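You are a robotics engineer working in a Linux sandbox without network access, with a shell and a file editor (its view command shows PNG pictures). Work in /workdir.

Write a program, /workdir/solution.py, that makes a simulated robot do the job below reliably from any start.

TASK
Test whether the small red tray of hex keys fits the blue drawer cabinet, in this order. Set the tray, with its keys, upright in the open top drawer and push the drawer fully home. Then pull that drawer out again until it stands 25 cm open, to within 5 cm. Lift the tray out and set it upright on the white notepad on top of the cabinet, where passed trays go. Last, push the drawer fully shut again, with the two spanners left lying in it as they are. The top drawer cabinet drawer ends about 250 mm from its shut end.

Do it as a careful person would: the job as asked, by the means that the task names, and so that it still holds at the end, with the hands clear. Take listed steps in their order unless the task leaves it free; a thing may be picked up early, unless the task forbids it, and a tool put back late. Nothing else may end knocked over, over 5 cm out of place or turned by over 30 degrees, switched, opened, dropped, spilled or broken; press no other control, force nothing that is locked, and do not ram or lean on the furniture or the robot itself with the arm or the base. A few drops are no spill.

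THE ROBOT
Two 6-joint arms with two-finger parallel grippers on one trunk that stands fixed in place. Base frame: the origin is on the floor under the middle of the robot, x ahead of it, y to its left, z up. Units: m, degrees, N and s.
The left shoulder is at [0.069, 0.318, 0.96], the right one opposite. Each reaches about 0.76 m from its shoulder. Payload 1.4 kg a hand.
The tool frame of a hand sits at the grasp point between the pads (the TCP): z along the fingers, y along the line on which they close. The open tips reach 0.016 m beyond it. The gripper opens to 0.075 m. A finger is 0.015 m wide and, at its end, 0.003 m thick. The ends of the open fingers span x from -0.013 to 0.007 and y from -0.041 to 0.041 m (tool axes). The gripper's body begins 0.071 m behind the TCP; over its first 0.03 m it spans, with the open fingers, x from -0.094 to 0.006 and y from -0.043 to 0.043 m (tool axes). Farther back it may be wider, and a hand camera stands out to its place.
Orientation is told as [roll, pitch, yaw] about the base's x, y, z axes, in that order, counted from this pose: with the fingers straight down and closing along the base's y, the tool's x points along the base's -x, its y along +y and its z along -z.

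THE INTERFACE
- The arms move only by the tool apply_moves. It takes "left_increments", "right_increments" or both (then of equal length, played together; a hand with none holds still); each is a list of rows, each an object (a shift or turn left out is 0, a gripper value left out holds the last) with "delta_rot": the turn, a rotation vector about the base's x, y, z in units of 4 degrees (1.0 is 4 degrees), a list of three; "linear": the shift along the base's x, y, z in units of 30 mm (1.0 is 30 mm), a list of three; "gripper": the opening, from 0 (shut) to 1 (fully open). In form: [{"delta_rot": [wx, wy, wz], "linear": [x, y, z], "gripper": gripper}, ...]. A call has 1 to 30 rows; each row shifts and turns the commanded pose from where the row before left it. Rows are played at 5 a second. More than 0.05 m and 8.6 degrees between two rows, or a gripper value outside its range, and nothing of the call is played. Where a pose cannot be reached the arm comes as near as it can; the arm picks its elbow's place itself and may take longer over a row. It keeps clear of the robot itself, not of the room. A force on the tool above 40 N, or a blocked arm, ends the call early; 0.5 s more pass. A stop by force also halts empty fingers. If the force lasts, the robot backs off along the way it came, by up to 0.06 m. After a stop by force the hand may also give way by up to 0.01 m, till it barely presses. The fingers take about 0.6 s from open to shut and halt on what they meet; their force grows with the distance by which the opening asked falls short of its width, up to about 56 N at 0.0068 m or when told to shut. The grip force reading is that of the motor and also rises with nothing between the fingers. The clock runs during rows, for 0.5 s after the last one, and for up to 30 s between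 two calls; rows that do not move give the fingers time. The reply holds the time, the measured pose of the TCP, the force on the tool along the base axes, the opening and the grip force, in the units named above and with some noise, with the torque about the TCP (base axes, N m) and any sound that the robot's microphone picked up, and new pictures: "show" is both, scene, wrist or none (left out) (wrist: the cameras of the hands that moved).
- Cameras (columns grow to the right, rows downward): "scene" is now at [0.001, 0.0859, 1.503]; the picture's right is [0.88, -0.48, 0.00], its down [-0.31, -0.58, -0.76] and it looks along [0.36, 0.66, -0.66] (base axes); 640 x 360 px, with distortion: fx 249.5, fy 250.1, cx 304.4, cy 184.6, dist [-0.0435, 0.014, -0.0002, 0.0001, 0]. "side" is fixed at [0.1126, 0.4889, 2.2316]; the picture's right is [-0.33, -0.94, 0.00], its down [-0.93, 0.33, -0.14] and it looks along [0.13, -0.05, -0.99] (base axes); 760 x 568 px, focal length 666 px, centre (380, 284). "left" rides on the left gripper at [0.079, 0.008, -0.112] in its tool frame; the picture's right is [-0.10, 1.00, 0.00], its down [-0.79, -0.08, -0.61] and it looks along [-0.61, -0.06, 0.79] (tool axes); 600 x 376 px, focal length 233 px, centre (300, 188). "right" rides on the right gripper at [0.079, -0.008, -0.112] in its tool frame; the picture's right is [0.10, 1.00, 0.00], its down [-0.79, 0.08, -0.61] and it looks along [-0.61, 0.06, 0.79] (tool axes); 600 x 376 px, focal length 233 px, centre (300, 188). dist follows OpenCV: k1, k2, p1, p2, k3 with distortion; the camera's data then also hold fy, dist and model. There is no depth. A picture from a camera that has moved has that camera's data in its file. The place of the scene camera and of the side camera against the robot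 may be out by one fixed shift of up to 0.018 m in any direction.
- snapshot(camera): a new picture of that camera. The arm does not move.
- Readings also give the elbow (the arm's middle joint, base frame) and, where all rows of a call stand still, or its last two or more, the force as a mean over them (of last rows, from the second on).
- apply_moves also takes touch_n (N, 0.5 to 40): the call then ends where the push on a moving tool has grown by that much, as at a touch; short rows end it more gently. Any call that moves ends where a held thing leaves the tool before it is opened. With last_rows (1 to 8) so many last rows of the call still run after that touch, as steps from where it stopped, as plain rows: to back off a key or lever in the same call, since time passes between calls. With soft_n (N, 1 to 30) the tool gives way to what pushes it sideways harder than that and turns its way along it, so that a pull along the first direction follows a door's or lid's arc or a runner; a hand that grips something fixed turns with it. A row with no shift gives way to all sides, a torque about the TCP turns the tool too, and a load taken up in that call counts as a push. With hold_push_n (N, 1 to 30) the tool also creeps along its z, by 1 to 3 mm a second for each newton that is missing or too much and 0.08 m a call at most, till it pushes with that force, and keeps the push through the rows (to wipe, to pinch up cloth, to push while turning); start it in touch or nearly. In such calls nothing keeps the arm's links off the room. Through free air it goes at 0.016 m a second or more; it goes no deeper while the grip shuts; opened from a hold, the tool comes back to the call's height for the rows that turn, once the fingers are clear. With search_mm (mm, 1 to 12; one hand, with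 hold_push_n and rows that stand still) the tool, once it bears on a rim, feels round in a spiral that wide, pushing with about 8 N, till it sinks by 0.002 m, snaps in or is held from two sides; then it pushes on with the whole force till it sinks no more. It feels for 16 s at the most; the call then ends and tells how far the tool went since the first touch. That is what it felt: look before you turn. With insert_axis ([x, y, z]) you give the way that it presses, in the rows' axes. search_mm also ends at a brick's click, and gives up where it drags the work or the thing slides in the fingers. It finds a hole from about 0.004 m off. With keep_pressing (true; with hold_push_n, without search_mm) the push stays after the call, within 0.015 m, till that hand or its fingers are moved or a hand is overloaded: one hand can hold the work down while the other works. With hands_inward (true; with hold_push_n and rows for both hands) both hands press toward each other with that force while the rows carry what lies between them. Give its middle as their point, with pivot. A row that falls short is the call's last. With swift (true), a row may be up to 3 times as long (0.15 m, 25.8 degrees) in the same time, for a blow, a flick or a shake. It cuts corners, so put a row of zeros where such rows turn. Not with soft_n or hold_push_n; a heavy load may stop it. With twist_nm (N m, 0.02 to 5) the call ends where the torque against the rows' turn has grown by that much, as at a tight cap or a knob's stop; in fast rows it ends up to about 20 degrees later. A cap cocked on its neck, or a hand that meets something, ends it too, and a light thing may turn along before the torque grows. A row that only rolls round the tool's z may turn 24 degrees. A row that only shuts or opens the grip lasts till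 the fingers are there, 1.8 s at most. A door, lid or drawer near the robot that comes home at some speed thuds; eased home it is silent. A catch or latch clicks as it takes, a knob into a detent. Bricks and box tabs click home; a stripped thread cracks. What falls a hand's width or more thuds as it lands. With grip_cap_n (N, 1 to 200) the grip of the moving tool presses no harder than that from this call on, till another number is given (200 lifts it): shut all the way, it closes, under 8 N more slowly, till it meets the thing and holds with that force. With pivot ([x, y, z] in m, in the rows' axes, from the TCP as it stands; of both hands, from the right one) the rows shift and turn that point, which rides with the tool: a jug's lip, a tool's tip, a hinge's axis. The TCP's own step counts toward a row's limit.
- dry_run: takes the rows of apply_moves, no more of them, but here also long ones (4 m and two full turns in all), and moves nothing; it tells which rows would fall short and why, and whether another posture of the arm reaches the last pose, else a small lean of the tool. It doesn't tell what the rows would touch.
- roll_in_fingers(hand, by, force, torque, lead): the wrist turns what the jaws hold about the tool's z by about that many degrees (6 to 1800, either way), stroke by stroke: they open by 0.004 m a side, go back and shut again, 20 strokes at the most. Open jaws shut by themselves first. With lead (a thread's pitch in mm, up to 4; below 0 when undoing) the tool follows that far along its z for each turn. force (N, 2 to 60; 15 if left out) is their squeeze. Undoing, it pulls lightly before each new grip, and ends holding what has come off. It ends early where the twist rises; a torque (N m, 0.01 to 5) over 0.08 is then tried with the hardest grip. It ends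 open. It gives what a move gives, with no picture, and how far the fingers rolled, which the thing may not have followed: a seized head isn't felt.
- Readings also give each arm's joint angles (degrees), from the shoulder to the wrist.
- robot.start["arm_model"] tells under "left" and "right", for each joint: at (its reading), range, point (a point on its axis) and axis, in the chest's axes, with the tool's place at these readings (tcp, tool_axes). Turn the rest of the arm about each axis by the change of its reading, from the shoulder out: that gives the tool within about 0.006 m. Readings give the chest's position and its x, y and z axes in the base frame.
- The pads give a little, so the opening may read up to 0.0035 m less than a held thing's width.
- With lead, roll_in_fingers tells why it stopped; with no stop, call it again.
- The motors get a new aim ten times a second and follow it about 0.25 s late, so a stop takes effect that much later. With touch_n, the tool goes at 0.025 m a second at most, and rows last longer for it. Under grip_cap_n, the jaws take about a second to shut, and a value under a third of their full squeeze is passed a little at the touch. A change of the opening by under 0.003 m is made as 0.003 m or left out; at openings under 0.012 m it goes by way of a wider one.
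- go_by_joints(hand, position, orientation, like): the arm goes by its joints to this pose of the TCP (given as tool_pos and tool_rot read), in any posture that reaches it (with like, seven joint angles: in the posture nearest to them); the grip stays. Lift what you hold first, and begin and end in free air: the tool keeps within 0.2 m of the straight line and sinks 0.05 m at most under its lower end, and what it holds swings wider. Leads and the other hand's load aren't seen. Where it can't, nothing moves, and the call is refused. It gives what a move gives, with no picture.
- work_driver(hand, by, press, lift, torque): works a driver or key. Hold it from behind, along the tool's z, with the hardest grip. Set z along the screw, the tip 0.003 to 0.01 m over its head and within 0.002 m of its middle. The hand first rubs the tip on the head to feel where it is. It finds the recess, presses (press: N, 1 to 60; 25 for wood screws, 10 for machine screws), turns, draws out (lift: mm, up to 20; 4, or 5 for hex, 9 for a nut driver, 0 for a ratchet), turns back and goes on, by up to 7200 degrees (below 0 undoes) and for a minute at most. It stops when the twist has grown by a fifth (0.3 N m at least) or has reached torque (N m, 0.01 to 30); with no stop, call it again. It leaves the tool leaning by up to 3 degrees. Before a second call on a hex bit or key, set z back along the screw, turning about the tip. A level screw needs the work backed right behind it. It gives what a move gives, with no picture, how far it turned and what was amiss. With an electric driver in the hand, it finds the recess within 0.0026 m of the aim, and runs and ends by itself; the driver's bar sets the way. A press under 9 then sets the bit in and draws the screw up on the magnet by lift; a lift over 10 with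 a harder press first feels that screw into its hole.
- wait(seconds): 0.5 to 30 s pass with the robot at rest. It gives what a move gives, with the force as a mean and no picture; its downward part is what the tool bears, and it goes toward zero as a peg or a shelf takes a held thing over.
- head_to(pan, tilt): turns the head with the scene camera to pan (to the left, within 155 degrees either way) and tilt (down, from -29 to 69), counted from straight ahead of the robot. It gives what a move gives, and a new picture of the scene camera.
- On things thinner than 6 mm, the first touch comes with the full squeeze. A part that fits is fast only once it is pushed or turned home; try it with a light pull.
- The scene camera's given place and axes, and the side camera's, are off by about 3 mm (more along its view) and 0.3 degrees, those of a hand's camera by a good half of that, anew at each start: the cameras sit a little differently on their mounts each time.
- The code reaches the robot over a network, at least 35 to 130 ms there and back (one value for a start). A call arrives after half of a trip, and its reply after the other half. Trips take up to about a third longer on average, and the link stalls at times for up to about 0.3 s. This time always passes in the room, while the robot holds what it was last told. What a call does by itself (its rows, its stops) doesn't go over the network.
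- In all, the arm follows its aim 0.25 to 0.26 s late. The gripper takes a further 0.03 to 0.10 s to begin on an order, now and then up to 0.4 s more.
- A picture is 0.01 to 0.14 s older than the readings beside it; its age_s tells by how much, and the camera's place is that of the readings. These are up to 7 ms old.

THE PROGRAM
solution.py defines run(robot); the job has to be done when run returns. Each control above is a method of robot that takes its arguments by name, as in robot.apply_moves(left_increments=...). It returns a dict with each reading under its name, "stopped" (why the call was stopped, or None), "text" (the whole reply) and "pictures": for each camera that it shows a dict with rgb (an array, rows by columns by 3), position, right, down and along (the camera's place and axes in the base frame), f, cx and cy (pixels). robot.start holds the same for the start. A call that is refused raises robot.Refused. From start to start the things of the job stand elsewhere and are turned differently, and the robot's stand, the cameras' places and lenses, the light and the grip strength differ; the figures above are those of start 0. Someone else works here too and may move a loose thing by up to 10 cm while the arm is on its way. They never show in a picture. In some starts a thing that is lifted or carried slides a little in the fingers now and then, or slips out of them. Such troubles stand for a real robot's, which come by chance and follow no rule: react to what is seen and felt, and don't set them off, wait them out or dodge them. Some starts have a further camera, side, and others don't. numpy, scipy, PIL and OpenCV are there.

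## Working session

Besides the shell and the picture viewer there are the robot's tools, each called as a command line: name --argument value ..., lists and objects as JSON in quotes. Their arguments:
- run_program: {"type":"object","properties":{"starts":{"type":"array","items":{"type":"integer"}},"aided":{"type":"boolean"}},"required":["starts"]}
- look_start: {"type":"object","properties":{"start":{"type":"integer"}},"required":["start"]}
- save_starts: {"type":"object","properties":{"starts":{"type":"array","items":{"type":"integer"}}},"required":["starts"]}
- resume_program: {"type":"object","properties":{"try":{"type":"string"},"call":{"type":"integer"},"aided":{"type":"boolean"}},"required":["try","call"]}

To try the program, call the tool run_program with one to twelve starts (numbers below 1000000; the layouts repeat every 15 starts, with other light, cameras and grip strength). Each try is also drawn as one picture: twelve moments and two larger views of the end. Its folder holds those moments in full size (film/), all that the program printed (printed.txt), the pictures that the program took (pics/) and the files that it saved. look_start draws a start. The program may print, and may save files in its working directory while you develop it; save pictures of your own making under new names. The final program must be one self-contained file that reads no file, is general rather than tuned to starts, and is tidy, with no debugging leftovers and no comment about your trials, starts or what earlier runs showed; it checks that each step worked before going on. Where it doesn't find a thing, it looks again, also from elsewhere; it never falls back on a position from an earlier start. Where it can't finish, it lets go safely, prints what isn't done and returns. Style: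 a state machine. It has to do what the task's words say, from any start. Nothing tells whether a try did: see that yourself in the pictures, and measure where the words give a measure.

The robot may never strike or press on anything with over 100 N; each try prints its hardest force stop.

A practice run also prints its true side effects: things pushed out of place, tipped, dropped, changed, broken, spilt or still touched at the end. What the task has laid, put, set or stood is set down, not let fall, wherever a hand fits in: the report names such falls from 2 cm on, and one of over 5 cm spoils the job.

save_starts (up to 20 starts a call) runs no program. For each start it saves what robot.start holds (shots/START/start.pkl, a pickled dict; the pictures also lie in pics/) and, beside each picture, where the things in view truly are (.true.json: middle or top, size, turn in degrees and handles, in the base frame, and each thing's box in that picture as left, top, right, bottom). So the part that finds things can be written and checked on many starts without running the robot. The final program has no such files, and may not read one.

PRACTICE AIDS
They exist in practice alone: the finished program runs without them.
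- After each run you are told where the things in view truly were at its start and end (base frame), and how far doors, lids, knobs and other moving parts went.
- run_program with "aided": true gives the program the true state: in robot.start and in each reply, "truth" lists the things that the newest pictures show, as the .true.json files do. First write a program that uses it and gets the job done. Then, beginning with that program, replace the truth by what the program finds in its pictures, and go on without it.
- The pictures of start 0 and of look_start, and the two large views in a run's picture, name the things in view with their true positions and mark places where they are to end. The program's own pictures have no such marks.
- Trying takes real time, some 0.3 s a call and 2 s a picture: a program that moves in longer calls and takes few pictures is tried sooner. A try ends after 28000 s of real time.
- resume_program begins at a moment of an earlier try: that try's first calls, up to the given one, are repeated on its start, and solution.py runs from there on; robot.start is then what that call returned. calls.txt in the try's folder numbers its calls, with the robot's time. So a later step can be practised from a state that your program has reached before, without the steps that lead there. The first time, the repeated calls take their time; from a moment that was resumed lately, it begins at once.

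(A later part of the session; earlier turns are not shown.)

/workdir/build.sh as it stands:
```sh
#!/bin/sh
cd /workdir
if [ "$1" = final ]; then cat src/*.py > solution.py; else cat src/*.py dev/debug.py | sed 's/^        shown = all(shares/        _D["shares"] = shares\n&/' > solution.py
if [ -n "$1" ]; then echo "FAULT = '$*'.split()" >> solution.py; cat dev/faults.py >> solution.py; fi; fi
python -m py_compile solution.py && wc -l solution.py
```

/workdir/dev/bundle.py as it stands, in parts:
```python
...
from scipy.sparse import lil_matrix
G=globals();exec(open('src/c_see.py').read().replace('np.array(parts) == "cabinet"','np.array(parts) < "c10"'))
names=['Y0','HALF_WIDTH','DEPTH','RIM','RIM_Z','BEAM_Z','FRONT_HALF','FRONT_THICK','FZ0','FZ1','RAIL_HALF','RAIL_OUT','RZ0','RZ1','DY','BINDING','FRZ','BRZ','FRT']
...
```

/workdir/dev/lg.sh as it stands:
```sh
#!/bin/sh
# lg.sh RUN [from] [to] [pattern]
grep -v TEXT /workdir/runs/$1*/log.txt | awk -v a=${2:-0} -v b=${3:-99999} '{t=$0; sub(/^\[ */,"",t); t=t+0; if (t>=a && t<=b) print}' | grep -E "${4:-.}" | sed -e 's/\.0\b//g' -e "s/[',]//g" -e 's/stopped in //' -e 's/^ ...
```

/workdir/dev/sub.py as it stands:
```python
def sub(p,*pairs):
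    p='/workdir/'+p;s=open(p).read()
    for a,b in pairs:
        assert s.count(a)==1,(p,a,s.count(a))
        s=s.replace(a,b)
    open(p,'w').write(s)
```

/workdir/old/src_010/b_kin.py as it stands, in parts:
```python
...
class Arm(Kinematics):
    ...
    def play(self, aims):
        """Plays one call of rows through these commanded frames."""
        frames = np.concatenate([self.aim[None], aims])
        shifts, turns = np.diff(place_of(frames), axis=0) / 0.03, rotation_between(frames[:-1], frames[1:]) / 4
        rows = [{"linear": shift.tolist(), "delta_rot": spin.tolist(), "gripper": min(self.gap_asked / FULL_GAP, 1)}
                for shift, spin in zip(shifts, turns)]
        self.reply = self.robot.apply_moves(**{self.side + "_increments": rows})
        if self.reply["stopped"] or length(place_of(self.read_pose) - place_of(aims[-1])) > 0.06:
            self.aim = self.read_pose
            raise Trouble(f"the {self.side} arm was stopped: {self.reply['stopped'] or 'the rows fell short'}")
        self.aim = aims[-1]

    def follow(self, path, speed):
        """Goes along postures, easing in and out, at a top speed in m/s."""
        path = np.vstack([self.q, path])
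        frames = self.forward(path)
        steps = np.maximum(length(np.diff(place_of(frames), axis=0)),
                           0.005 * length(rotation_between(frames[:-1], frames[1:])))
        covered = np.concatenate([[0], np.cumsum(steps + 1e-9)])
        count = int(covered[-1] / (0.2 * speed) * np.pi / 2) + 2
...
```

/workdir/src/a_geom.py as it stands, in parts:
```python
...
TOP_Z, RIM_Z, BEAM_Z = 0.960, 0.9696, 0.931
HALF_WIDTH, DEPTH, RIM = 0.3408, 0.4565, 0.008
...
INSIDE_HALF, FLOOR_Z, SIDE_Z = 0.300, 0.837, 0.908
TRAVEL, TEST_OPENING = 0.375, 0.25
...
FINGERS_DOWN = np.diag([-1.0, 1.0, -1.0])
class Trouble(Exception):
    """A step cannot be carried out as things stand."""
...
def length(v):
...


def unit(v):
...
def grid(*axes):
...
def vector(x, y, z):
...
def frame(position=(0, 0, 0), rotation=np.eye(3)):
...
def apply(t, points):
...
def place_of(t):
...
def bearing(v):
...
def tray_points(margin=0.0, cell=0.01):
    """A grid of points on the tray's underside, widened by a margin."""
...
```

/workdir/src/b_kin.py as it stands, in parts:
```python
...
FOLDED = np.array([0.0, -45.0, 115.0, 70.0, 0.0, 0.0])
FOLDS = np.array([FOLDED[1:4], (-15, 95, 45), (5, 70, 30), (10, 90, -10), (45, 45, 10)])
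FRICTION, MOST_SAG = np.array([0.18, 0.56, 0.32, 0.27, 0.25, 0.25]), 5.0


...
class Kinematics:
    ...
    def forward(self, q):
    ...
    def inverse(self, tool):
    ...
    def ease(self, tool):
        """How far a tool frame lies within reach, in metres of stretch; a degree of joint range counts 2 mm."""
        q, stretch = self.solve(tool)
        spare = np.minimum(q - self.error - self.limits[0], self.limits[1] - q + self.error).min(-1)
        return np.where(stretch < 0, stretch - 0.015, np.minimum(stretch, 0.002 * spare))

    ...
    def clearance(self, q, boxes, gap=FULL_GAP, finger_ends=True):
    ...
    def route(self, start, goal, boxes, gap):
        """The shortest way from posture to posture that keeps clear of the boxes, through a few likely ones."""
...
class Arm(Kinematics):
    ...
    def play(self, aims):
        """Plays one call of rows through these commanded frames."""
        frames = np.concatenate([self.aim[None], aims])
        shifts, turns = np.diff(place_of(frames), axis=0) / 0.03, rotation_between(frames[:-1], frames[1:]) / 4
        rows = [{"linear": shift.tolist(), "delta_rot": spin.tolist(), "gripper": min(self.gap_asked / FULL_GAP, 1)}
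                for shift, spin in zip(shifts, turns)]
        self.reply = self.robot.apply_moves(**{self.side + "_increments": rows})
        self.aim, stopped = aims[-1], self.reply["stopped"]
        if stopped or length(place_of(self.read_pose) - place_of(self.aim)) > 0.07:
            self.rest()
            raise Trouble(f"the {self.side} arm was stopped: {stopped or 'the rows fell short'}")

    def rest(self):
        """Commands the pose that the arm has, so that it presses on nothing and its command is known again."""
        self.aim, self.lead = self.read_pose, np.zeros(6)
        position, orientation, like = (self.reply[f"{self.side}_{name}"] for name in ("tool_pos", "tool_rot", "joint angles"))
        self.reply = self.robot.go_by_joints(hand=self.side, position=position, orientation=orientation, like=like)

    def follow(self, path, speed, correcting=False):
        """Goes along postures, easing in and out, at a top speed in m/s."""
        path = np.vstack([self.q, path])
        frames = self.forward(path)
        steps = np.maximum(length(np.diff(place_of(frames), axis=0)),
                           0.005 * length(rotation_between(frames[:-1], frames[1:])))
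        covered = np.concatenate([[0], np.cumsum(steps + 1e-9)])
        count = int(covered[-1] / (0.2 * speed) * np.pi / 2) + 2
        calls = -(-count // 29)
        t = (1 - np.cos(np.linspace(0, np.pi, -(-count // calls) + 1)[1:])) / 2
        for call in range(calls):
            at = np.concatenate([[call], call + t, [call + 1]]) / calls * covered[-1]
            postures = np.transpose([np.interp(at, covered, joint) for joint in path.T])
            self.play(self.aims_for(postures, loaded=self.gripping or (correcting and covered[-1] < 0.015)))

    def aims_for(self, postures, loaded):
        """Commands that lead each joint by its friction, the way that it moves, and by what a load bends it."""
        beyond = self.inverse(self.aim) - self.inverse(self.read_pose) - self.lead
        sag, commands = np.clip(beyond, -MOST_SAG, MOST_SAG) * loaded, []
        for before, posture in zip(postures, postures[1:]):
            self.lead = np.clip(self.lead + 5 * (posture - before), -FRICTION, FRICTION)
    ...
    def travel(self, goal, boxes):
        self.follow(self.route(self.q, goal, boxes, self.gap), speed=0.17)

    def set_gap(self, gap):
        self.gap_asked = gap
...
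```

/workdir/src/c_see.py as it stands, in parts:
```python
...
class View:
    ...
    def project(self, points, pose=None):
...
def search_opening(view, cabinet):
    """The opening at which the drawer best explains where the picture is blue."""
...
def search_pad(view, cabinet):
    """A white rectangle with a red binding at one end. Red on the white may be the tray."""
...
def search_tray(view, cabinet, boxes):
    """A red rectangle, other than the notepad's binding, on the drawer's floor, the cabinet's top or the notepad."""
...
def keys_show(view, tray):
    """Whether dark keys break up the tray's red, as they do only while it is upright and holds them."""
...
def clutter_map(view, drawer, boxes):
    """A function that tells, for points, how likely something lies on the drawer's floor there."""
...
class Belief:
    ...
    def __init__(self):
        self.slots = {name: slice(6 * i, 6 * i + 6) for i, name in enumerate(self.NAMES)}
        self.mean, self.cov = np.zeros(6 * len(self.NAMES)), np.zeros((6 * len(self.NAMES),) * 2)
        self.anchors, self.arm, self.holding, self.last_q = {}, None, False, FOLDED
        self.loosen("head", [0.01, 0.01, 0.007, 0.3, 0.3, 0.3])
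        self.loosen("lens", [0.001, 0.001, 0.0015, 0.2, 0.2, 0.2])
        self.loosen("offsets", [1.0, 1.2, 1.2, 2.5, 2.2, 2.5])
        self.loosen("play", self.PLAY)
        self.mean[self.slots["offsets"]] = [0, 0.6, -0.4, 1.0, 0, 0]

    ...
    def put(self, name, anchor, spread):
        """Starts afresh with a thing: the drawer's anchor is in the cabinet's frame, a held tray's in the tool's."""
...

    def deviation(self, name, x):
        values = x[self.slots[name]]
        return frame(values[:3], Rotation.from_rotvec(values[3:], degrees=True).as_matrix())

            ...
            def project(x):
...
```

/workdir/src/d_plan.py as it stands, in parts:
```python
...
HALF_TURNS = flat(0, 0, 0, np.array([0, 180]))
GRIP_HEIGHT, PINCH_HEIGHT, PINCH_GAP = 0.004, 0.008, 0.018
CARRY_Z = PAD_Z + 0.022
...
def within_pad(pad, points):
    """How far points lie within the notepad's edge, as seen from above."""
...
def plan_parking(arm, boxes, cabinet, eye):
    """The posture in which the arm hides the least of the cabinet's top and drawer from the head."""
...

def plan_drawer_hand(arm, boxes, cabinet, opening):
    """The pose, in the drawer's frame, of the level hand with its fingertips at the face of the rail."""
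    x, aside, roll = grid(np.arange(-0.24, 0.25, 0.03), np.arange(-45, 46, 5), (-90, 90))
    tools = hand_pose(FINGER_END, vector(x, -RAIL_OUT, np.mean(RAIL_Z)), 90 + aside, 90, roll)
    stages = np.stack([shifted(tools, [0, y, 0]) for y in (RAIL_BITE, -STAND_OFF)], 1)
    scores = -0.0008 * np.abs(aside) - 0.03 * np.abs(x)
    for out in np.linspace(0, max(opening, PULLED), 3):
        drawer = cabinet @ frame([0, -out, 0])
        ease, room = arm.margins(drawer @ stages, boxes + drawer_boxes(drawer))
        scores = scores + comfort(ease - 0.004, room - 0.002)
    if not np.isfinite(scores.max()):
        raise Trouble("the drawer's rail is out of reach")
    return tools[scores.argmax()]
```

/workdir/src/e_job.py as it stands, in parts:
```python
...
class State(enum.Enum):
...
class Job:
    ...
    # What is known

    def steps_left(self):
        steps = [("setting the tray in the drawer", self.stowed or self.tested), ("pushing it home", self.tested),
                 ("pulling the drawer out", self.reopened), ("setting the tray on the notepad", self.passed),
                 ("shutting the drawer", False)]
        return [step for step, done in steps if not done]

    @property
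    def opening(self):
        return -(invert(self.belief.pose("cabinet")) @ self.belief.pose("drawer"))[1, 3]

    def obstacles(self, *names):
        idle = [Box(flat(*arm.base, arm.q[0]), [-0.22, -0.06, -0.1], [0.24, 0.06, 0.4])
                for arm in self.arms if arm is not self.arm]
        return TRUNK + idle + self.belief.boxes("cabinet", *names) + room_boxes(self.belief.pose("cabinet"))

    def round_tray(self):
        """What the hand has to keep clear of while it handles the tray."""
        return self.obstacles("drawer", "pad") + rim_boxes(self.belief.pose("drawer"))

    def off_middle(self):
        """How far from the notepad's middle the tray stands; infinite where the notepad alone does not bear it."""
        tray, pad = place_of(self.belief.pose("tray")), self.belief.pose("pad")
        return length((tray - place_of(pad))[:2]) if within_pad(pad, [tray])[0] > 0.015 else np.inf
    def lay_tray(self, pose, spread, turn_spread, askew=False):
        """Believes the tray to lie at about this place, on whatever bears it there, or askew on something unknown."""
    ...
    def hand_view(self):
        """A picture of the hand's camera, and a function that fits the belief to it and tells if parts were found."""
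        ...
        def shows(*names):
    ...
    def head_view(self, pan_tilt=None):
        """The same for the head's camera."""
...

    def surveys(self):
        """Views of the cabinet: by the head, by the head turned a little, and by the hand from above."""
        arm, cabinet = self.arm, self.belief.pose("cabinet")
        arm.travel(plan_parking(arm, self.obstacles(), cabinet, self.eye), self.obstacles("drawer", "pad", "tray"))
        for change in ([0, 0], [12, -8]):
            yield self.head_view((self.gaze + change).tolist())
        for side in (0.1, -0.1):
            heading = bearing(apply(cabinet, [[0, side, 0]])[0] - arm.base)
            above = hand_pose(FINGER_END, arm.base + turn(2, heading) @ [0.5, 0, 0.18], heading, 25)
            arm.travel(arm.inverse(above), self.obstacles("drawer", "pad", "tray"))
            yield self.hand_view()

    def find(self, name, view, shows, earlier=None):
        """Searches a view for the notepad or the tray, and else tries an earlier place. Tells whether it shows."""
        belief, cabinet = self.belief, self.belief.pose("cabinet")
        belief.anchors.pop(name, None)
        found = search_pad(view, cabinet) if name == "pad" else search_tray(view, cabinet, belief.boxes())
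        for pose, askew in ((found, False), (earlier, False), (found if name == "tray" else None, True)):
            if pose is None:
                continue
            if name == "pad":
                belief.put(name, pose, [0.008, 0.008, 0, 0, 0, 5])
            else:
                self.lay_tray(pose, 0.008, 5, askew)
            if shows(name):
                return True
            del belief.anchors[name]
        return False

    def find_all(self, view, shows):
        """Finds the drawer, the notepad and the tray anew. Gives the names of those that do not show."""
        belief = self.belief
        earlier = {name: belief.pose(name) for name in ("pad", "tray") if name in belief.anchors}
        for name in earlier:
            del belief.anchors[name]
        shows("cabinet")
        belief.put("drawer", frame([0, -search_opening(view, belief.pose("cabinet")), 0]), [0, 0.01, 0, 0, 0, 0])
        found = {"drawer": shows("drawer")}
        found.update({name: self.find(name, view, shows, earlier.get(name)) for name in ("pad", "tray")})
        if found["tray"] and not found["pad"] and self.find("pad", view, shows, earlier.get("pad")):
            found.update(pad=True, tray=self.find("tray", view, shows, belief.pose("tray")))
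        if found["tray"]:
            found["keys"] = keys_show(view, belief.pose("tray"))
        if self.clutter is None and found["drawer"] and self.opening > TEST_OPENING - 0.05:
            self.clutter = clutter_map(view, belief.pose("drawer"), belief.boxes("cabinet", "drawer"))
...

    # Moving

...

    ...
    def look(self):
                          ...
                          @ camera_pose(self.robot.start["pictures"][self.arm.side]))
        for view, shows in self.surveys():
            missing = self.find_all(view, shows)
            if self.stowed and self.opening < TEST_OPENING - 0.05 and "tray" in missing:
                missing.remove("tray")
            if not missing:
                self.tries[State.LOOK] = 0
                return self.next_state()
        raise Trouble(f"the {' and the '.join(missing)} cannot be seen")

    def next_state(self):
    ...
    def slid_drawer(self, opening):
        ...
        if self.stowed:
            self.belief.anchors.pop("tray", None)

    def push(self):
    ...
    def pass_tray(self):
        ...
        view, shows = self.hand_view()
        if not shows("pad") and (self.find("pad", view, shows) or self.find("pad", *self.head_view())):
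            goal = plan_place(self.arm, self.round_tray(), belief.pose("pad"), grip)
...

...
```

View /workdir/dev/z.png

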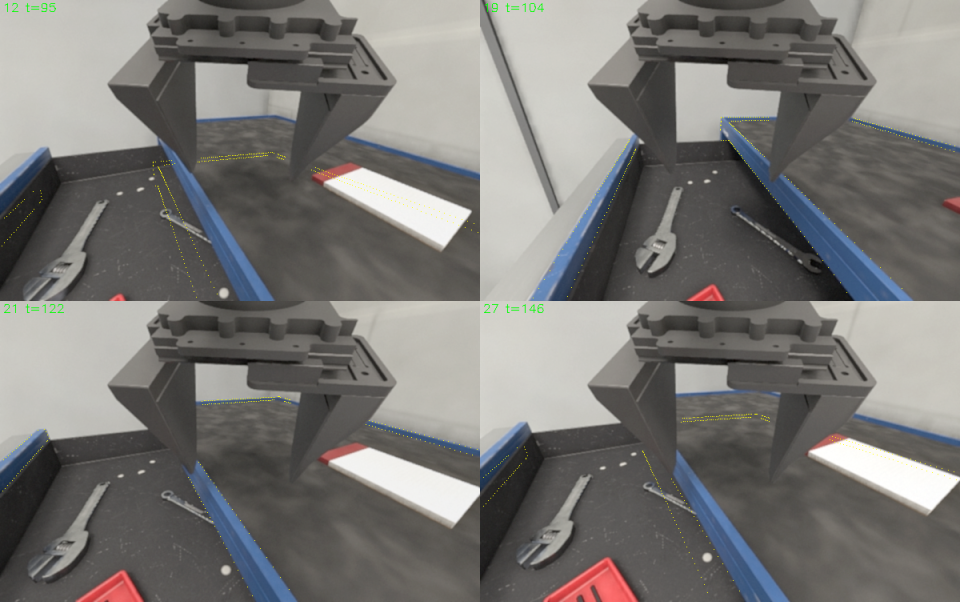

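```bash
cd /workdir && python - <<'EOF'
exec(open('dev/sub.py').read())
sub('src/b_kin.py',
('''FRICTION, MOST_SAG = np.array([0.18, 0.56, 0.32, 0.27, 0.25, 0.25]), 5.0
''','''FRICTION = np.array([0.18, 0.56, 0.32, 0.27, 0.25, 0.25])
SAG_LOADED, SAG_EMPTY = 5.0, 2.5
'''),
('''        spare = np.minimum(q - self.error - self.limits[0], self.limits[1] - q + self.error).min(-1)
''','''        low, high = self.limits[0] + self.error.clip(min=0), self.limits[1] + self.error.clip(max=0)
        spare = np.minimum(q - low, high - q).min(-1)
'''),
('''        self.aim, stopped = aims[-1], self.reply["stopped"]
        if stopped or length(place_of(self.read_pose) - place_of(self.aim)) > 0.07:
            self.rest()
            raise Trouble(f"the {self.side} arm was stopped: {stopped or 'the rows fell short'}")
''','''        self.aim = aims[-1]
        self.check_followed(within=0.07)

    def check_followed(self, within):
        stopped = self.reply["stopped"]
        if stopped or length(place_of(self.read_pose) - place_of(self.aim)) > within:
            self.rest()
            raise Trouble(f"the {self.side} arm did not get there: {stopped or 'it fell short'}")
'''),
('''        position, orientation, like = (self.reply[f"{self.side}_{name}"] for name in ("tool_pos", "tool_rot", "joint angles"))
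        self.reply = self.robot.go_by_joints(hand=self.side, position=position, orientation=orientation, like=like)
''','''        self.reply = self.robot.go_by_joints(hand=self.side, position=self.reading("tool_pos"),
                                             orientation=self.reading("tool_rot"), like=self.reading("joint angles"))
'''),
('''    @property
    def read_pose(self):
        rotation = Rotation.from_euler("xyz", self.reply[self.side + "_tool_rot"], degrees=True).as_matrix()
        return frame(self.reply[self.side + "_tool_pos"], rotation @ FINGERS_DOWN)

    @property
    def gap(self):
        return self.reply[self.side + "_finger_gap"]
''','''    def reading(self, name):
        return self.reply[f"{self.side}_{name}"]

    @property
    def read_pose(self):
        rotation = Rotation.from_euler("xyz", self.reading("tool_rot"), degrees=True).as_matrix()
        return frame(self.reading("tool_pos"), rotation @ FINGERS_DOWN)

    @property
    def gap(self):
        return self.reading("finger_gap")
'''),
('''        for call in range(calls):
            at = np.concatenate([[call], call + t, [call + 1]]) / calls * covered[-1]
            postures = np.transpose([np.interp(at, covered, joint) for joint in path.T])
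            self.play(self.aims_for(postures, loaded=self.gripping or (correcting and covered[-1] < 0.015)))

    def aims_for(self, postures, loaded):
        """Commands that lead each joint by its friction, the way that it moves, and by what a load bends it."""
        beyond = self.inverse(self.aim) - self.inverse(self.read_pose) - self.lead
        sag, commands = np.clip(beyond, -MOST_SAG, MOST_SAG) * loaded, []
''','''        most_sag = SAG_LOADED if self.gripping else SAG_EMPTY if correcting and covered[-1] < 0.015 else 0
        for call in range(calls):
            at = np.concatenate([[call], call + t, [call + 1]]) / calls * covered[-1]
            postures = np.transpose([np.interp(at, covered, joint) for joint in path.T])
            self.play(self.aims_for(postures, most_sag))

    def aims_for(self, postures, most_sag):
        """Commands that lead each joint by its friction, the way that it moves, and by what a load bends it."""
        beyond = self.inverse(self.aim) - self.inverse(self.read_pose) - self.lead
        sag, commands = np.clip(beyond, -most_sag, most_sag), []
'''),
('''        self.follow(self.route(self.q, goal, boxes, self.gap), speed=0.17)
''','''        self.follow(self.route(self.q, goal, boxes, self.gap), speed=0.17)
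        self.check_followed(within=0.03)
'''))
sub('src/d_plan.py',
('0.004, 0.008, 0.018','0.004, 0.0095, 0.018'),
('''def plan_drawer_hand(''','''def plan_survey(arm, boxes, view, mount, points):
    """The posture, with the elbow well bent, in which the hand's camera looks down best on these points."""
    swings = bearing(points.mean(0) - arm.base) + np.arange(-20, 21, 10)
    postures = np.transpose(grid(swings, range(-40, 41, 10), range(60, 121, 15), range(10, 71, 15), 0, 0))
    postures = postures[arm.clearance(postures, boxes) > 0.05]
    cameras = arm.forward(postures) @ mount
    steepness = unit(place_of(cameras)[:, None] - points)[..., 2]
    return postures[(view.shows(view.project(points, cameras)) * steepness).mean(1).argmax()]


def plan_drawer_hand('''))
sub('src/c_see.py',
('''        self.anchors, self.arm, self.holding, self.last_q = {}, None, False, FOLDED
''','''        self.anchors, self.former = {}, {}
        self.arm, self.holding, self.last_q = None, False, FOLDED
'''),
('''    def deviation(self, name, x):''','''    def forget(self, name):
        """Takes a thing out of the belief, and notes where it was last believed to be."""
        if name in self.anchors:
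            self.former[name] = self.pose(name)
            del self.anchors[name]

    def deviation(self, name, x):'''))
s=open('src/e_job.py').read()
a=s.index('    def surveys(self):'); b=s.index('    # Moving')
s=s[:a]+'''    def surveys(self):
        """Views of the cabinet: by the head, by the head turned a little, then by the hand over the drawer and top."""
        arm, cabinet = self.arm, self.belief.pose("cabinet")
        arm.travel(plan_parking(arm, self.obstacles(), cabinet, self.eye), self.obstacles("drawer", "pad", "tray"))
        for change in ([0, 0], [12, -8]):
            yield self.head_view((self.gaze + change).tolist())
        for ys, z in (((-TEST_OPENING, 0), FLOOR_Z), ((0, DEPTH), TOP_Z)):
            points = apply(cabinet, vector(*grid(np.linspace(-0.3, 0.3, 9), np.linspace(*ys, 7)), z))
            points, boxes = points[length(points - arm.base) < 0.8], self.obstacles("drawer", "pad", "tray")
            arm.travel(plan_survey(arm, boxes, self.hand_view()[0], self.mount, points), boxes)
            yield self.hand_view()

    def find_drawer(self, view, shows):
        """Measures the drawer's opening and, the first time that it stands open, notes what lies in it."""
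        belief = self.belief
        for opening in (search_opening(view, belief.pose("cabinet")), self.opening):
            belief.put("drawer", frame([0, -opening, 0]), [0, 0.01, 0, 0, 0, 0])
            if shows("drawer"):
                if self.clutter is None and self.opening > TEST_OPENING - 0.05:
                    self.clutter = clutter_map(view, belief.pose("drawer"), belief.boxes("cabinet", "drawer"))
                return True
        return False

    def find_pad(self, view, shows):
        """Searches a view for the notepad, and else tries its former place. Tells whether it shows."""
        belief = self.belief
        belief.forget("pad")
        for pose in (search_pad(view, belief.pose("cabinet")), belief.former.get("pad")):
            if pose is not None:
                belief.put("pad", pose, [0.008, 0.008, 0, 0, 0, 5])
                if shows("pad"):
                    return True
                del belief.anchors["pad"]
        return False

    def find_tray(self, view, shows):
        """The same for the tray, which has to be upright and to hold its keys."""
        belief = self.belief
        belief.forget("tray")
        found = search_tray(view, belief.pose("cabinet"), belief.boxes())
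        for pose, askew in ((found, False), (belief.former.get("tray"), False), (found, True)):
            if pose is not None:
                self.lay_tray(pose, 0.008, 5, askew)
                if shows("tray") and keys_show(view, belief.pose("tray")):
                    return True
                del belief.anchors["tray"]
        return False

    def find_all(self, view, shows, names):
        """Finds these things anew. Gives the names of those that do not show."""
        finders = {"drawer": self.find_drawer, "pad": self.find_pad, "tray": self.find_tray}
        for name in set(names) - {"drawer"}:
            self.belief.forget(name)
        shows("cabinet")
        missing = [name for name in names if not finders[name](view, shows)]
        if "pad" in missing and "tray" not in missing and self.find_pad(view, shows):
            missing.remove("pad")
        if "pad" in self.belief.anchors and "pad" in first_missing:
            pass
        return missing

'''+s[b:]
open('src/e_job.py','w').write(s)
EOF
```

```text
(no output)
```

```bash
cd /workdir && python - <<'EOF'
exec(open('dev/sub.py').read())
s=open('src/e_job.py').read()
a=s.index('    def find_all(self'); b=s.index('    # Moving')
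s=s[:a]+'''    def find_missing(self, view, shows, missing):
        """Strikes off the missing things that a view shows. A tray on the notepad hides it and stands higher."""
        belief, finders = self.belief, {"drawer": self.find_drawer, "pad": self.find_pad, "tray": self.find_tray}
        for name in missing - {"drawer"}:
            belief.forget(name)
        shows("cabinet")
        for name in ("drawer", "pad", "tray", "pad", "tray"):
            if name in missing and finders[name](view, shows):
                missing.remove(name)
                if name == "pad" and "tray" not in missing:
                    if within_pad(belief.pose("pad"), apply(belief.pose("tray"), tray_points())).max() > 0:
                        missing.add("tray")

'''+s[b:]
open('src/e_job.py','w').write(s)
sub('src/e_job.py',
('''        for view, shows in self.surveys():
            missing = self.find_all(view, shows)
            if self.stowed and self.opening < TEST_OPENING - 0.05 and "tray" in missing:
                missing.remove("tray")
            if not missing:
                self.tries[State.LOOK] = 0
                return self.next_state()
        raise Trouble(f"the {' and the '.join(missing)} cannot be seen")
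''','''        missing = {"drawer", "pad", "tray"}
        for view, shows in self.surveys():
            self.find_missing(view, shows, missing)
            if not missing or (missing == {"tray"} and self.stowed and self.opening < TEST_OPENING - 0.05):
                self.tries[State.LOOK] = 0
                return self.next_state()
        raise Trouble(f"the {' and the '.join(sorted(missing))} cannot be seen")
'''),
('''            self.belief.anchors.pop("tray", None)
''','''            self.belief.forget("tray")
'''),
('''(self.find("pad", view, shows) or self.find("pad", *self.head_view()))''','''(self.find_pad(view, shows) or self.find_pad(*self.head_view()))'''))
EOF
grep -n "self.find(\|find_all\|MOST_SAG" src/*.py dev/debug.py dev/faults.py; ./build.sh skew nohead drop_pad; cat dev/t_plan.py | head -30; cat dev/lib.py
```

```text
1678 solution.py
exec(open('/workdir/dev/lib.py').read())
np.set_printoptions(precision=3,suppress=True,linewidth=220)
def gd(g):
    z=g[:3,2];p=apply(g,[FINGER_CORNER])[0];return f'({abs(p[0]):.3f} L{np.degrees(np.arccos(-z[2])):.0f})'
ims=[];maps={}
for s in [0,2,3,4,7,9]:
    f=pickle.load(open(f'runs/008_start{s}/parked.pkl','rb'));b=Belief();b.mean,b.cov,b.anchors=f['mean'],f['cov'],f['anchors']
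    v=View(f['pic']);v.pose=b.head_camera(v.pose,b.mean);D=b.pose('drawer')
    cl=clutter_map(v,D,b.boxes('cabinet','drawer'));maps[s]=(cl,D)
    C,tray,pad=world(truth_of(s));c=b.pose('cabinet')
    print(s,'tray',diff(invert(c)@b.pose('tray'),invert(C)@tray,180).round(1),'pad',diff(invert(c)@b.pose('pad'),invert(C)@pad).round(1),'open',-(invert(c)@D)[1,3].round(4))
X,Y=np.meshgrid(np.arange(-.3,.3,.002),np.arange(.26,0,-.002))
for s in [int(a) for a in sys.argv[1:]] or [0,1,2,3,4,5,6,7,8,9,10,11,12,14]:
    st=pickle.load(open(f'shots/{s}/start.pkl','rb'));C,tray,pad=world(truth_of(s));t0=time.time()
    a=min((Arm(Rb(st),k) for k in('left','right')),key=lambda a:length(a.base-place_of(tray)))
    pad=shifted(pad,float(os.environ.get('FAR',0))*unit((place_of(pad)-a.base)*[1,1,0]))
    a.error=np.array([0,.7,0,1.5,0,0])
    D=C@frame([0,-.25,0]);fixed=cabinet_boxes(C)+room_boxes(C)+TRUNK+pad_boxes(pad);boxes=fixed+drawer_boxes(D)+rim_boxes(D)
    loc=lambda T:np.r_[place_of(invert(C)@T)[:2],round(yaw_of(invert(C)@T))]
    cl,D0=maps.get(s,maps[4]);clutter=lambda P:cl(apply(D0@invert(D),P))
    out=f'{s:2d} D{length((place_of(pad)-a.base)[:2]):.3f} '
    p=plan_stowing(a,boxes,tray,D,clutter)
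    if p is None:
        p=plan_turning(a,boxes,tray,lambda g:np.where(on_bare_top(g,C,pad),0,np.inf))
        if p is None: print(out,'NO TURN');continue
        out+=f'TURN {gd(p[0])} {loc(tray)}->{loc(p[1])} ';tray=p[1]
        p=plan_stowing(a,boxes,tray,D,clutter)
    if p is None: print(out,'NO STOW');continue
    out+=f'stow {gd(p[0])} {loc(p[1])} '
    im=cv2.cvtColor(np.uint8(np.clip(clutter(apply(D,vector(X,Y,0).reshape(-1,3))).reshape(X.shape)*400,0,255)),cv2.COLOR_GRAY2BGR)
import sys,pickle,glob,json,time,os
exec(''.join(open(f).read() for f in sorted(glob.glob('/workdir/src/*.py'))))
np.set_printoptions(precision=1,suppress=True,linewidth=220)
def truth_of(s):
    T={}
    for f in glob.glob(f'/workdir/shots/{s}/pics/*.true.json'):
        for t in json.load(open(f))['things']: T[t['name']]=t
    return T
def world(T):
    if isinstance(T,list): T={t['name']:t for t in T}
    ins=T['top drawer cabinet drawer inside']; dr=T['top drawer cabinet drawer']
    C=flat(*dr['handles'][0][:2],0,ins['yaw'])@frame([0,dr['now']+.032,0])
    tr=T['hex key tray'];pd=T['notepad']
    return C,flat(*tr['centre'][:2],TOP_Z,tr['yaw']),flat(*pd['centre'][:2],TOP_Z,pd['yaw'])
def draw(view,rgb,boxes,gamma=.7,s=1):
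    im=(255*(rgb[...,::-1]/255.)**gamma).astype(np.uint8).copy()
    im[(cv2.morphologyEx(view.hidden,cv2.MORPH_GRADIENT,np.ones((2,2),np.uint8))>0)]=(255,128,0)
    im=cv2.resize(im,None,fx=s,fy=s,interpolation=cv2.INTER_CUBIC)
    P,parts,col,N=outline(view,boxes)
    for p,c in zip(view.project(P),col):
        cv2.circle(im,tuple(np.round((p+.5)*s-.5).astype(int)),0,{'red':(0,255,0),'white':(255,0,255),'blue':(0,255,255)}[c],1)
    return im
def montage(ims,cols,out):
    h=max(i.shape[0] for i in ims);w=max(i.shape[1] for i in ims);M=np.zeros(((len(ims)+cols-1)//cols*h,cols*w,3),np.uint8)
    for k,i in enumerate(ims): M[k//cols*h:k//cols*h+i.shape[0],k%cols*w:k%cols*w+i.shape[1]]=i
    cv2.imwrite(out,M)
class Rb:
    def __init__(s,start): s.start=start
def diff(A,B,per=360):
    D=invert(B)@A; return np.r_[place_of(D)*1000,wrap(yaw_of(D),per)]
```

```bash
cd /workdir && python dev/t_plan.py 2>&1 | tail -14 | cut -c1-230
```

```text
 1 D0.715 stow (0.000 L50) [  0.045  -0.085 -10.   ] pass (0.040 L50) rise 0 short 0.044 (0.000) nudge (0.013 L52) 0.7s
 2 D0.639 stow (0.000 L50) [  0.045  -0.085 -10.   ] pass (0.022 L50) rise 0 short 0.000 (0.000) nudge (0.010 L45) 1.2s
 3 D0.760 stow (0.022 L50) [  0.045  -0.085 -10.   ] pass (0.040 L50) rise 0 short 0.088 (0.000) nudge (0.013 L52) 0.7s
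 4 D0.713 TURN (0.058 L43) [0.255 0.219 0.   ]->[  0.241   0.177 -15.   ] stow (0.000 L50) [  0.045  -0.085 -10.   ] pass (0.040 L50) rise 0 short 0.040 (0.000) nudge (0.011 L45) 0.9s
 5 D0.724 stow (0.022 L50) [  0.045  -0.085 -10.   ] pass (0.040 L50) rise 0 short 0.064 (0.000) nudge (0.014 L52) 0.7s
 6 D0.760 stow (0.022 L50) [  0.045  -0.085 -10.   ] pass (0.040 L50) rise 0 short 0.092 (0.000) nudge (0.013 L52) 0.7s
 7 D0.723 TURN (0.058 L50) [0.255 0.109 0.   ]->[  0.241   0.095 -15.   ] stow (0.022 L50) [  0.045  -0.085 -10.   ] pass (0.040 L50) rise 0 short 0.052 (0.000) nudge (0.013 L52) 0.7s
 8 D0.665 stow (0.000 L50) [  0.045  -0.085 -10.   ] pass (0.040 L50) rise 0 short 0.000 (0.000) nudge (0.010 L45) 0.9s
 9 D0.763 TURN (0.058 L43) [0.255 0.163 0.   ]->[  0.235   0.143 -15.   ] stow (0.022 L50) [  0.045  -0.085 -10.   ] pass (0.040 L50) rise 0 short 0.092 (0.000) nudge (0.015 L58) 1.0s
10 D0.651 stow (0.000 L50) [  0.045  -0.085 -10.   ] pass (0.040 L50) rise 0 short 0.000 (0.000) nudge (0.011 L45) 1.0s
11 D0.700 TURN (0.058 L43) [0.255 0.175 0.   ]->[0.255 0.147 0.   ] stow (0.022 L50) [  0.045  -0.085 -10.   ] pass (0.040 L50) rise 0 short 0.028 (0.000) nudge (0.008 L45) 1.1s
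12 D0.721 TURN (0.058 L50) [0.255 0.134 0.   ]->[  0.24    0.148 -15.   ] stow (0.000 L50) [  0.045  -0.085 -10.   ] pass (0.040 L50) rise 0 short 0.048 (0.000) nudge (0.011 L52) 1.1s
14 D0.736 stow (0.022 L50) [  0.045  -0.085 -10.   ] pass (0.040 L50) rise 0 short 0.072 (0.000) nudge (0.010 L52) 0.8s
maxrss MB 161.90234375
```

run_program --starts '[0,1,6,10]' --aided true

```text
start 0: the program ran to its end; ended at 566 s after 202 calls; force stops 0; side effects: none; picture: runs/020_start0/film.png
truly, at the start (base frame, m): hex key tray middle [0.434, 0.687, 0.969], turned -45.0 degrees; top drawer cabinet drawer inside top [0.218, 0.784, 0.837], turned -45.0 degrees; top drawer cabinet drawer middle [0.152, 0.718, 0.863], slid to 0.25 (shut 0.0, open 0.375); notepad middle [0.301, 0.895, 0.964], turned -91.0 degrees; adjustable spanner middle [0.079, 0.744, 0.845], turned -57.0 degrees; spanner middle [0.247, 0.82, 0.841], turned -13.0 degrees; 6 mm hex key middle [0.433, 0.683, 0.967], turned -45.0 degrees; 5 mm hex key middle [0.435, 0.693, 0.966], turned -45.0 degrees; 4 mm hex key middle [0.436, 0.703, 0.966], turned -45.0 degrees; second drawer cabinet drawer middle [0.329, 0.895, 0.755], slid to 0.0 (shut 0.0, open 0.375); third drawer cabinet drawer middle [0.329, 0.895, 0.647], slid to 0.0 (shut 0.0, open 0.375); paint brush middle [0.615, 0.544, 0.868], turned 45.0 degrees
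truly, at the end (base frame, m): hex key tray middle [0.302, 0.894, 0.977], turned -101.0 degrees; top drawer cabinet drawer middle [0.329, 0.895, 0.863], slid to -0.0 (shut 0.0, open 0.375); notepad middle [0.301, 0.895, 0.964], turned -91.0 degrees; 6 mm hex key middle [0.299, 0.893, 0.975], turned -101.0 degrees; 5 mm hex key middle [0.308, 0.897, 0.974], turned -101.0 degrees; 4 mm hex key middle [0.317, 0.902, 0.974], turned -102.0 degrees; adjustable spanner middle [0.256, 0.921, 0.845], turned -57.0 degrees
truly, parts that move: top drawer cabinet drawer slides from 0 (shut) to 375 (open) mm: 250 at the start, -0 to 260.7 on the way, -0 at the end; second drawer cabinet drawer slides from 0 (shut) to 375 (open) mm: 0 at the start, 0 to 0 on the way, 0 at the end; third drawer cabinet drawer slides from 0 (shut) to 375 (open) mm: 0 at the start, 0 to 0 on the way, 0 at the end; bath lid turns from 0 (shut) to 100 (open) degrees: -0 at the start, -0 to -0 on the way, -0 at the end; fourth drawer cabinet drawer slides from 0 (shut) to 375 (open) mm: 0 at the start, 0 to 0 on the way, 0 at the end
While trying to set the tray on the notepad: the fingers do not hold the tray.
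Done: the tray fits the drawer and stands on the notepad, and the drawer is shut.
{'FOLD': 1, 'LOOK': 0, 'STOW': 2, 'PUSH': 2, 'PULL': 1, 'PASS': 1, 'NUDGE': 1, 'DONE': 0} cpu 77

start 1: the program ran to its end; ended at 455 s after 185 calls; force stops 0; side effects: none; picture: runs/020_start1/film.png
truly, at the start (base frame, m): hex key tray middle [0.579, -0.374, 0.969], turned -135.0 degrees; top drawer cabinet drawer inside top [0.643, -0.077, 0.837], turned -135.0 degrees; top drawer cabinet drawer middle [0.577, -0.011, 0.863], slid to 0.25 (shut 0.0, open 0.375); notepad middle [0.774, -0.262, 0.964], turned -170.0 degrees; paint brush middle [0.403, -0.474, 0.868], turned -45.0 degrees; blank flange middle [0.304, -0.544, 0.871], turned -135.0 degrees; 6 mm hex key middle [0.575, -0.373, 0.967], turned -135.0 degrees; 5 mm hex key middle [0.585, -0.375, 0.966], turned -135.0 degrees; 4 mm hex key middle [0.595, -0.376, 0.966], turned -135.0 degrees; adjustable spanner middle [0.603, 0.062, 0.845], turned -147.0 degrees; grease tin middle [0.177, -0.601, 0.877], turned -135.0 degrees; spanner middle [0.678, -0.105, 0.841], turned -103.0 degrees; bronze bush middle [0.057, -0.665, 0.87], turned -135.0 degrees
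truly, at the end (base frame, m): hex key tray middle [0.771, -0.261, 0.977], turned -179.0 degrees; top drawer cabinet drawer inside top [0.82, -0.254, 0.837], turned -135.0 degrees; top drawer cabinet drawer middle [0.753, -0.188, 0.863], slid to -0.0 (shut 0.0, open 0.375); notepad middle [0.774, -0.262, 0.964], turned -170.0 degrees; paint brush middle [0.403, -0.474, 0.868], turned -45.0 degrees; blank flange middle [0.304, -0.544, 0.871], turned -135.0 degrees; 6 mm hex key middle [0.768, -0.258, 0.975], turned -178.0 degrees; 5 mm hex key middle [0.773, -0.265, 0.974], turned -177.0 degrees; 4 mm hex key middle [0.777, -0.273, 0.974], turned -179.0 degrees
truly, parts that move: top drawer cabinet drawer slides from 0 (shut) to 375 (open) mm: 250 at the start, -0 to 255.1 on the way, -0 at the end; second drawer cabinet drawer slides from 0 (shut) to 375 (open) mm: 0 at the start, 0 to 0 on the way, 0 at the end; third drawer cabinet drawer slides from 0 (shut) to 375 (open) mm: 0 at the start, 0 to 0 on the way, 0 at the end; fourth drawer cabinet drawer slides from 0 (shut) to 375 (open) mm: 0 at the start, 0 to 0 on the way, 0 at the end
While trying to set the tray on the notepad: the fingers do not hold the tray.
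Done: the tray fits the drawer and stands on the notepad, and the drawer is shut.
{'FOLD': 1, 'LOOK': 0, 'STOW': 1, 'PUSH': 2, 'PULL': 1, 'PASS': 3, 'NUDGE': 1, 'DONE': 0} cpu 70

start 6: the program ran to its end; ended at 1055 s after 480 calls; force stops 0; side effects: none; picture: runs/020_start6/film.png
truly, at the start (base frame, m): hex key tray middle [0.557, -0.423, 0.969], turned -135.0 degrees; top drawer cabinet drawer inside top [0.643, -0.148, 0.837], turned -135.0 degrees; top drawer cabinet drawer middle [0.577, -0.082, 0.863], slid to 0.25 (shut 0.0, open 0.375); notepad middle [0.82, -0.29, 0.964], turned -60.0 degrees; blank flange middle [0.304, -0.615, 0.871], turned -135.0 degrees; grease tin middle [0.177, -0.672, 0.877], turned -135.0 degrees; paint brush middle [0.403, -0.544, 0.868], turned -45.0 degrees; bronze bush middle [0.057, -0.735, 0.87], turned -135.0 degrees; bronze bush middle [0.099, -0.778, 0.87], turned -135.0 degrees; bronze bush middle [0.141, -0.82, 0.87], turned -135.0 degrees; 6 mm hex key middle [0.553, -0.422, 0.967], turned -135.0 degrees; 5 mm hex key middle [0.563, -0.424, 0.966], turned -135.0 degrees; 4 mm hex key middle [0.573, -0.425, 0.966], turned -135.0 degrees; adjustable spanner middle [0.603, -0.009, 0.845], turned -147.0 degrees; measuring jug middle [0.361, -0.884, 0.932], turned 65.0 degrees; oil can middle [0.523, -0.792, 0.953], turned -125.0 degrees
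truly, at the end (base frame, m): hex key tray middle [0.867, -0.312, 0.977], turned 180.0 degrees; top drawer cabinet drawer middle [0.753, -0.258, 0.863], slid to -0.0 (shut 0.0, open 0.375); notepad middle [0.861, -0.298, 0.964], turned -53.0 degrees; paint brush middle [0.403, -0.544, 0.868], turned -45.0 degrees; blank flange middle [0.304, -0.615, 0.871], turned -135.0 degrees
truly, parts that move: top drawer cabinet drawer slides from 0 (shut) to 375 (open) mm: 250 at the start, 0 to 252.5 on the way, -0 at the end; second drawer cabinet drawer slides from 0 (shut) to 375 (open) mm: 0 at the start, 0 to 0 on the way, 0 at the end; third drawer cabinet drawer slides from 0 (shut) to 375 (open) mm: 0 at the start, 0 to 0 on the way, 0 at the end; fourth drawer cabinet drawer slides from 0 (shut) to 375 (open) mm: 0 at the start, 0 to 0 on the way, 0 at the end
While trying to find the cabinet, the tray and the notepad: the drawer cannot be seen.
While trying to find the cabinet, the tray and the notepad: the drawer cannot be seen.
While trying to find the cabinet, the tray and the notepad: the drawer cannot be seen.
While trying to find the cabinet, the tray and the notepad: the drawer cannot be seen.
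While trying to find the cabinet, the tray and the notepad: the drawer cannot be seen.
While trying to find the cabinet, the tray and the notepad: the drawer cannot be seen.
While trying to find the cabinet, the tray and the notepad: the drawer cannot be seen.
While trying to find the cabinet, the tray and the notepad: the drawer cannot be seen.
While trying to find the cabinet, the tray and the notepad: the drawer cannot be seen.
While trying to find the cabinet, the tray and the notepad: the drawer cannot be seen.
While trying to pull the drawer out: the right arm did not get there: stopped in row 17 (right hand): the arm was blocked (forearm on something outside); the commanded pose is now the measured one.
While trying to set the tray on the notepad: the fingers do not hold the tray.
While trying to slide the tray to the notepad's middle: the hand's camera does not show the tray and the pad as expected.
Done: the tray fits the drawer and stands on the notepad, and the drawer is shut.
{'FOLD': 1, 'LOOK': 0, 'STOW': 6, 'PUSH': 2, 'PULL': 2, 'PASS': 3, 'NUDGE': 2, 'DONE': 0} cpu 250

start 10: the program ran to its end; ended at 419 s after 184 calls; force stops 1, the hardest at 40 N; side effects: none; picture: runs/020_start10/film.png
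truly, at the start (base frame, m): hex key tray middle [0.569, -0.364, 0.969], turned -135.0 degrees; top drawer cabinet drawer inside top [0.643, -0.077, 0.837], turned -135.0 degrees; top drawer cabinet drawer middle [0.577, -0.011, 0.863], slid to 0.25 (shut 0.0, open 0.375); notepad middle [0.707, -0.376, 0.964], turned -43.0 degrees; paint brush middle [0.403, -0.474, 0.868], turned -45.0 degrees; blank flange middle [0.304, -0.544, 0.871], turned -135.0 degrees; 6 mm hex key middle [0.565, -0.363, 0.967], turned -135.0 degrees; 5 mm hex key middle [0.575, -0.365, 0.966], turned -135.0 degrees; 4 mm hex key middle [0.585, -0.366, 0.966], turned -135.0 degrees; adjustable spanner middle [0.603, 0.062, 0.845], turned -147.0 degrees; grease tin middle [0.177, -0.601, 0.877], turned -135.0 degrees; spanner middle [0.678, -0.105, 0.841], turned -103.0 degrees; bronze bush middle [0.057, -0.665, 0.87], turned -135.0 degrees
truly, at the end (base frame, m): hex key tray middle [0.707, -0.377, 0.977], turned 178.0 degrees; top drawer cabinet drawer inside top [0.82, -0.254, 0.837], turned -135.0 degrees; top drawer cabinet drawer middle [0.753, -0.188, 0.863], slid to -0.0 (shut 0.0, open 0.375); notepad middle [0.708, -0.376, 0.964], turned -43.0 degrees; paint brush middle [0.403, -0.474, 0.868], turned -45.0 degrees; 6 mm hex key middle [0.704, -0.373, 0.975], turned 179.0 degrees; 5 mm hex key middle [0.71, -0.38, 0.974], turned 178.0 degrees; blank flange middle [0.304, -0.544, 0.871], turned -135.0 degrees; 4 mm hex key middle [0.716, -0.388, 0.974], turned 179.0 degrees; grease tin middle [0.177, -0.601, 0.877], turned -135.0 degrees; adjustable spanner middle [0.78, -0.115, 0.845], turned -147.0 degrees
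truly, parts that move: top drawer cabinet drawer slides from 0 (shut) to 375 (open) mm: 250 at the start, 0 to 256.3 on the way, -0 at the end; second drawer cabinet drawer slides from 0 (shut) to 375 (open) mm: 0 at the start, 0 to 0 on the way, 0 at the end; third drawer cabinet drawer slides from 0 (shut) to 375 (open) mm: 0 at the start, 0 to 0 on the way, 0 at the end; fourth drawer cabinet drawer slides from 0 (shut) to 375 (open) mm: 0 at the start, 0 to 0 on the way, 0 at the end
While trying to set the tray on the notepad: the fingers do not hold the tray.
While trying to set the tray on the notepad: the right arm did not get there: stopped in row 3 (right hand): the force on the tool passed its limit at 40 N (the readings are from after the stop); the commanded pose is now the measured one.
Done: the tray fits the drawer and stands on the notepad, and the drawer is shut.
{'FOLD': 1, 'LOOK': 0, 'STOW': 1, 'PUSH': 2, 'PULL': 1, 'PASS': 3, 'NUDGE': 0, 'DONE': 0} cpu 70
```

```bash
cd /workdir && W=170 dev/lg.sh 020_start10 0 999 '>> (stow|push|pull|pass|nudge|turn|let_go|put_back|lower)|!!|FAULT' ; echo; W=170 dev/lg.sh 020_start6 0 1999 '>> (stow|push|pull|pass|nudge|turn|put_back|lower)|!!|FAULT' | cut -c1-170
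```

```text
[22.1] >> stow tray [255.5 122.3 960] y-1 t0 err[0 1 0] -1 T0 | pad [166 230.3 960] y92 t0 err[-0 2 0] -0 T0 | open 249.4 (250)
[80.2] >> push tray [125.8 -104.5 837] y20 t0 err[-6 1 0] -0 T0 | pad [160.3 229.3 960] y92 t0 err[-6 1 0] 0 T0 | open 249.2 (250)
[127.4] >> pull pad [164.2 232.1 960] y93 t0 err[-2 4 0] 1 T0 | open -1 (-0)
[182.1] >> pass_tray tray [129.5 -111.8 837] y20 t0.1 err[-2 -1 0] -0 T0 | pad [164.5 230 960] y92 t0 err[-2 2 0] 0 T0 | open 258.4 (256.3)
[216.5] FAULT drop_pad
[225.2] !! TROUBLE hold_over the fingers do not hold the tray
[225.2] !! TROUBLE pass_tray the fingers do not hold the tray
[225.2] >> let_go tray [192.2 200.7 986.8] y-46 t0.7 err[15 66 22] -13 T5 | pad [164.5 229.9 960] y92 t0 err[-1 1 0] 0 T0 | open 258.2 (256.3)
[240.3] >> pass_tray tray [176.2 138.9 962.6] y147 t1.5 err[-0 3 -2] -0 T5 | pad [163 231.5 960] y94 t0 err[-2 3 -0] 2 T0 | open 256.8 (256.3)
[276.5] !! TROUBLE hold_over the right arm did not get there: row 3 (right hand): the force on the tool passed its limit at 40 N (the readings are from after the stop); t
[276.5] !! TROUBLE pass_tray the right arm did not get there: row 3 (right hand): the force on the tool passed its limit at 40 N (the readings are from after the stop); t
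[276.5] >> let_go tray [165.6 234 967.5] y134 t2.3 err[-4 13 -3] 0 T2 | pad [162.2 242.5 960] y91 t0 err[-3 14 0] -1 T0 | open 256.6 (256.3)
[276.5] >> put_back 
[313.2] >> pass_tray tray [167.7 140.6 964.7] y146 t3.4 err[-2 4 -0] -2 T5 | pad [163.8 230.4 960] y94 t0 err[-2 2 -0] 2 T0 | open 257.1 (256.3)
[370.9] >> push tray [173.7 225.4 968] y128 t0.1 err[7 -3 0] -5 T0 | pad [164 231.8 960] y92 t0 err[-1 3 -0] -0 T0 | open 257.4 (256.3)

[20.7] >> stow tray [255.5 105.1 960] y0 t0 err[0 0 -0] 0 T0 | pad [-25.2 199.5 960] y75 t0 err[-0 3 0] 0 T0 | open 249.8 (250)
[20.7] >> turn_tray 
[65.8] !! TROUBLE look the drawer cannot be seen
[81.2] >> stow tray [241.6 101.7 960] y0 t0 err[0 1 -0] 0 T0 | pad [-20.5 203.8 960] y76 t0 err[4 7 -0] 1 T0 | open 250.3 (250)
[81.2] >> turn_tray 
[125] !! TROUBLE look the drawer cannot be seen
[149.4] !! TROUBLE look the drawer cannot be seen
[173.7] !! TROUBLE look the drawer cannot be seen
[197.2] !! TROUBLE look the drawer cannot be seen
[221.5] !! TROUBLE look the drawer cannot be seen
[244.2] >> stow tray [238.4 104.9 960.1] y-180 t0.1 err[0 0 0] -1 T0 | pad [-27.9 200.3 960] y76 t0 err[-3 4 -0] 1 T0 | open 250.2 (250)
[244.2] >> turn_tray 
[293.2] !! TROUBLE look the drawer cannot be seen
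[316.8] >> stow tray [236.7 105.6 960.1] y180 t0.1 err[1 0 0] -0 T0 | pad [-27.9 200.3 960] y76 t0 err[-3 4 -0] 1 T0 | open 250.2 (250)
[316.8] >> turn_tray 
[362.9] !! TROUBLE look the drawer cannot be seen
[386.1] >> stow tray [235.1 105 960.1] y179 t0.1 err[0 1 0] 0 T0 | pad [-27.1 200 960] y75 t0 err[-2 3 0] 0 T0 | open 249.8 (250)
[386.1] >> turn_tray 
[433.1] !! TROUBLE look the drawer cannot be seen
[456.6] !! TROUBLE look the drawer cannot be seen
[480] >> pull tray [232.7 102.6 960.1] y179 t0.1 err[0 1 0] -0 T0 | pad [-26.7 200.1 960] y75 t0 err[-2 3 0] -0 T0 | open -1.2 (250)
[493.1] !! TROUBLE pull the right arm did not get there: row 17 (right hand): the arm was blocked (forearm on something outside); the commanded pose is now the measured o
[521.4] >> stow tray [232.6 102.5 960.2] y179 t0.1 err[-0 1 0] -0 T0 | pad [-28.2 200.2 960] y76 t0 err[-3 4 0] 1 T0 | open 247.9 (246.3)
[583.4] >> push tray [128.8 -109.4 837] y20 t0 err[-1 0 0] 0 T0 | pad [-26.8 199.9 960] y75 t0 err[-2 3 -0] 0 T0 | open 246.3 (246.3)
[636.9] >> pull pad [-26.5 200.1 960] y75 t0 err[-2 3 -0] 0 T0 | open 0 (-0)
[698.1] >> pass_tray tray [128.7 -115.3 837] y20 t0 err[-1 -0 0] 0 T0 | pad [-27.9 200.2 960] y75 t0 err[-3 3 -0] 0 T0 | open 252.5 (252.5)
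[698.1] >> turn_tray 
[744.1] >> pass_tray tray [97.2 -86.2 837] y4 t0.1 err[-0 -1 0] -1 T0 | pad [-27.1 199.9 960] y75 t0 err[-2 3 -0] 0 T0 | open 252 (252.4)
[774.2] FAULT drop_pad
[783.1] !! TROUBLE hold_over the fingers do not hold the tray
[783.1] !! TROUBLE pass_tray the fingers do not hold the tray
[806.9] >> nudge tray [71.4 67.9 962.5] y146 t0.1 err[3 -1 2] 0 T0 | pad [-26.7 199.8 960] y75 t0 err[-2 3 -0] -0 T0 | open 251.9 (252.4)
[837.7] !! TROUBLE nudge the hands camera does not show the tray and the pad as expected
[861.8] >> pass_tray tray [28.8 106.4 960] y121 t0.1 err[-2 0 0] 0 T0 | pad [-51.1 235.5 960] y81 t0 err[-2 5 -0] 0 T0 | open 251.9 (252.4)
[928] >> nudge tray [54.7 149.1 966.2] y141 t3.1 err[3 -2 1] 1 T5 | pad [-50.4 234.7 960] y81 t0 err[-2 3 -0] -1 T0 | open 252.3 (252.4)
[1001.3] >> push tray [-44.7 247 968.1] y135 t0 err[-2 2 0] 0 T0 | pad [-49.8 236.8 960] y81 t0 err[-2 5 -0] -1 T0 | open 252.2 (252.4)
```

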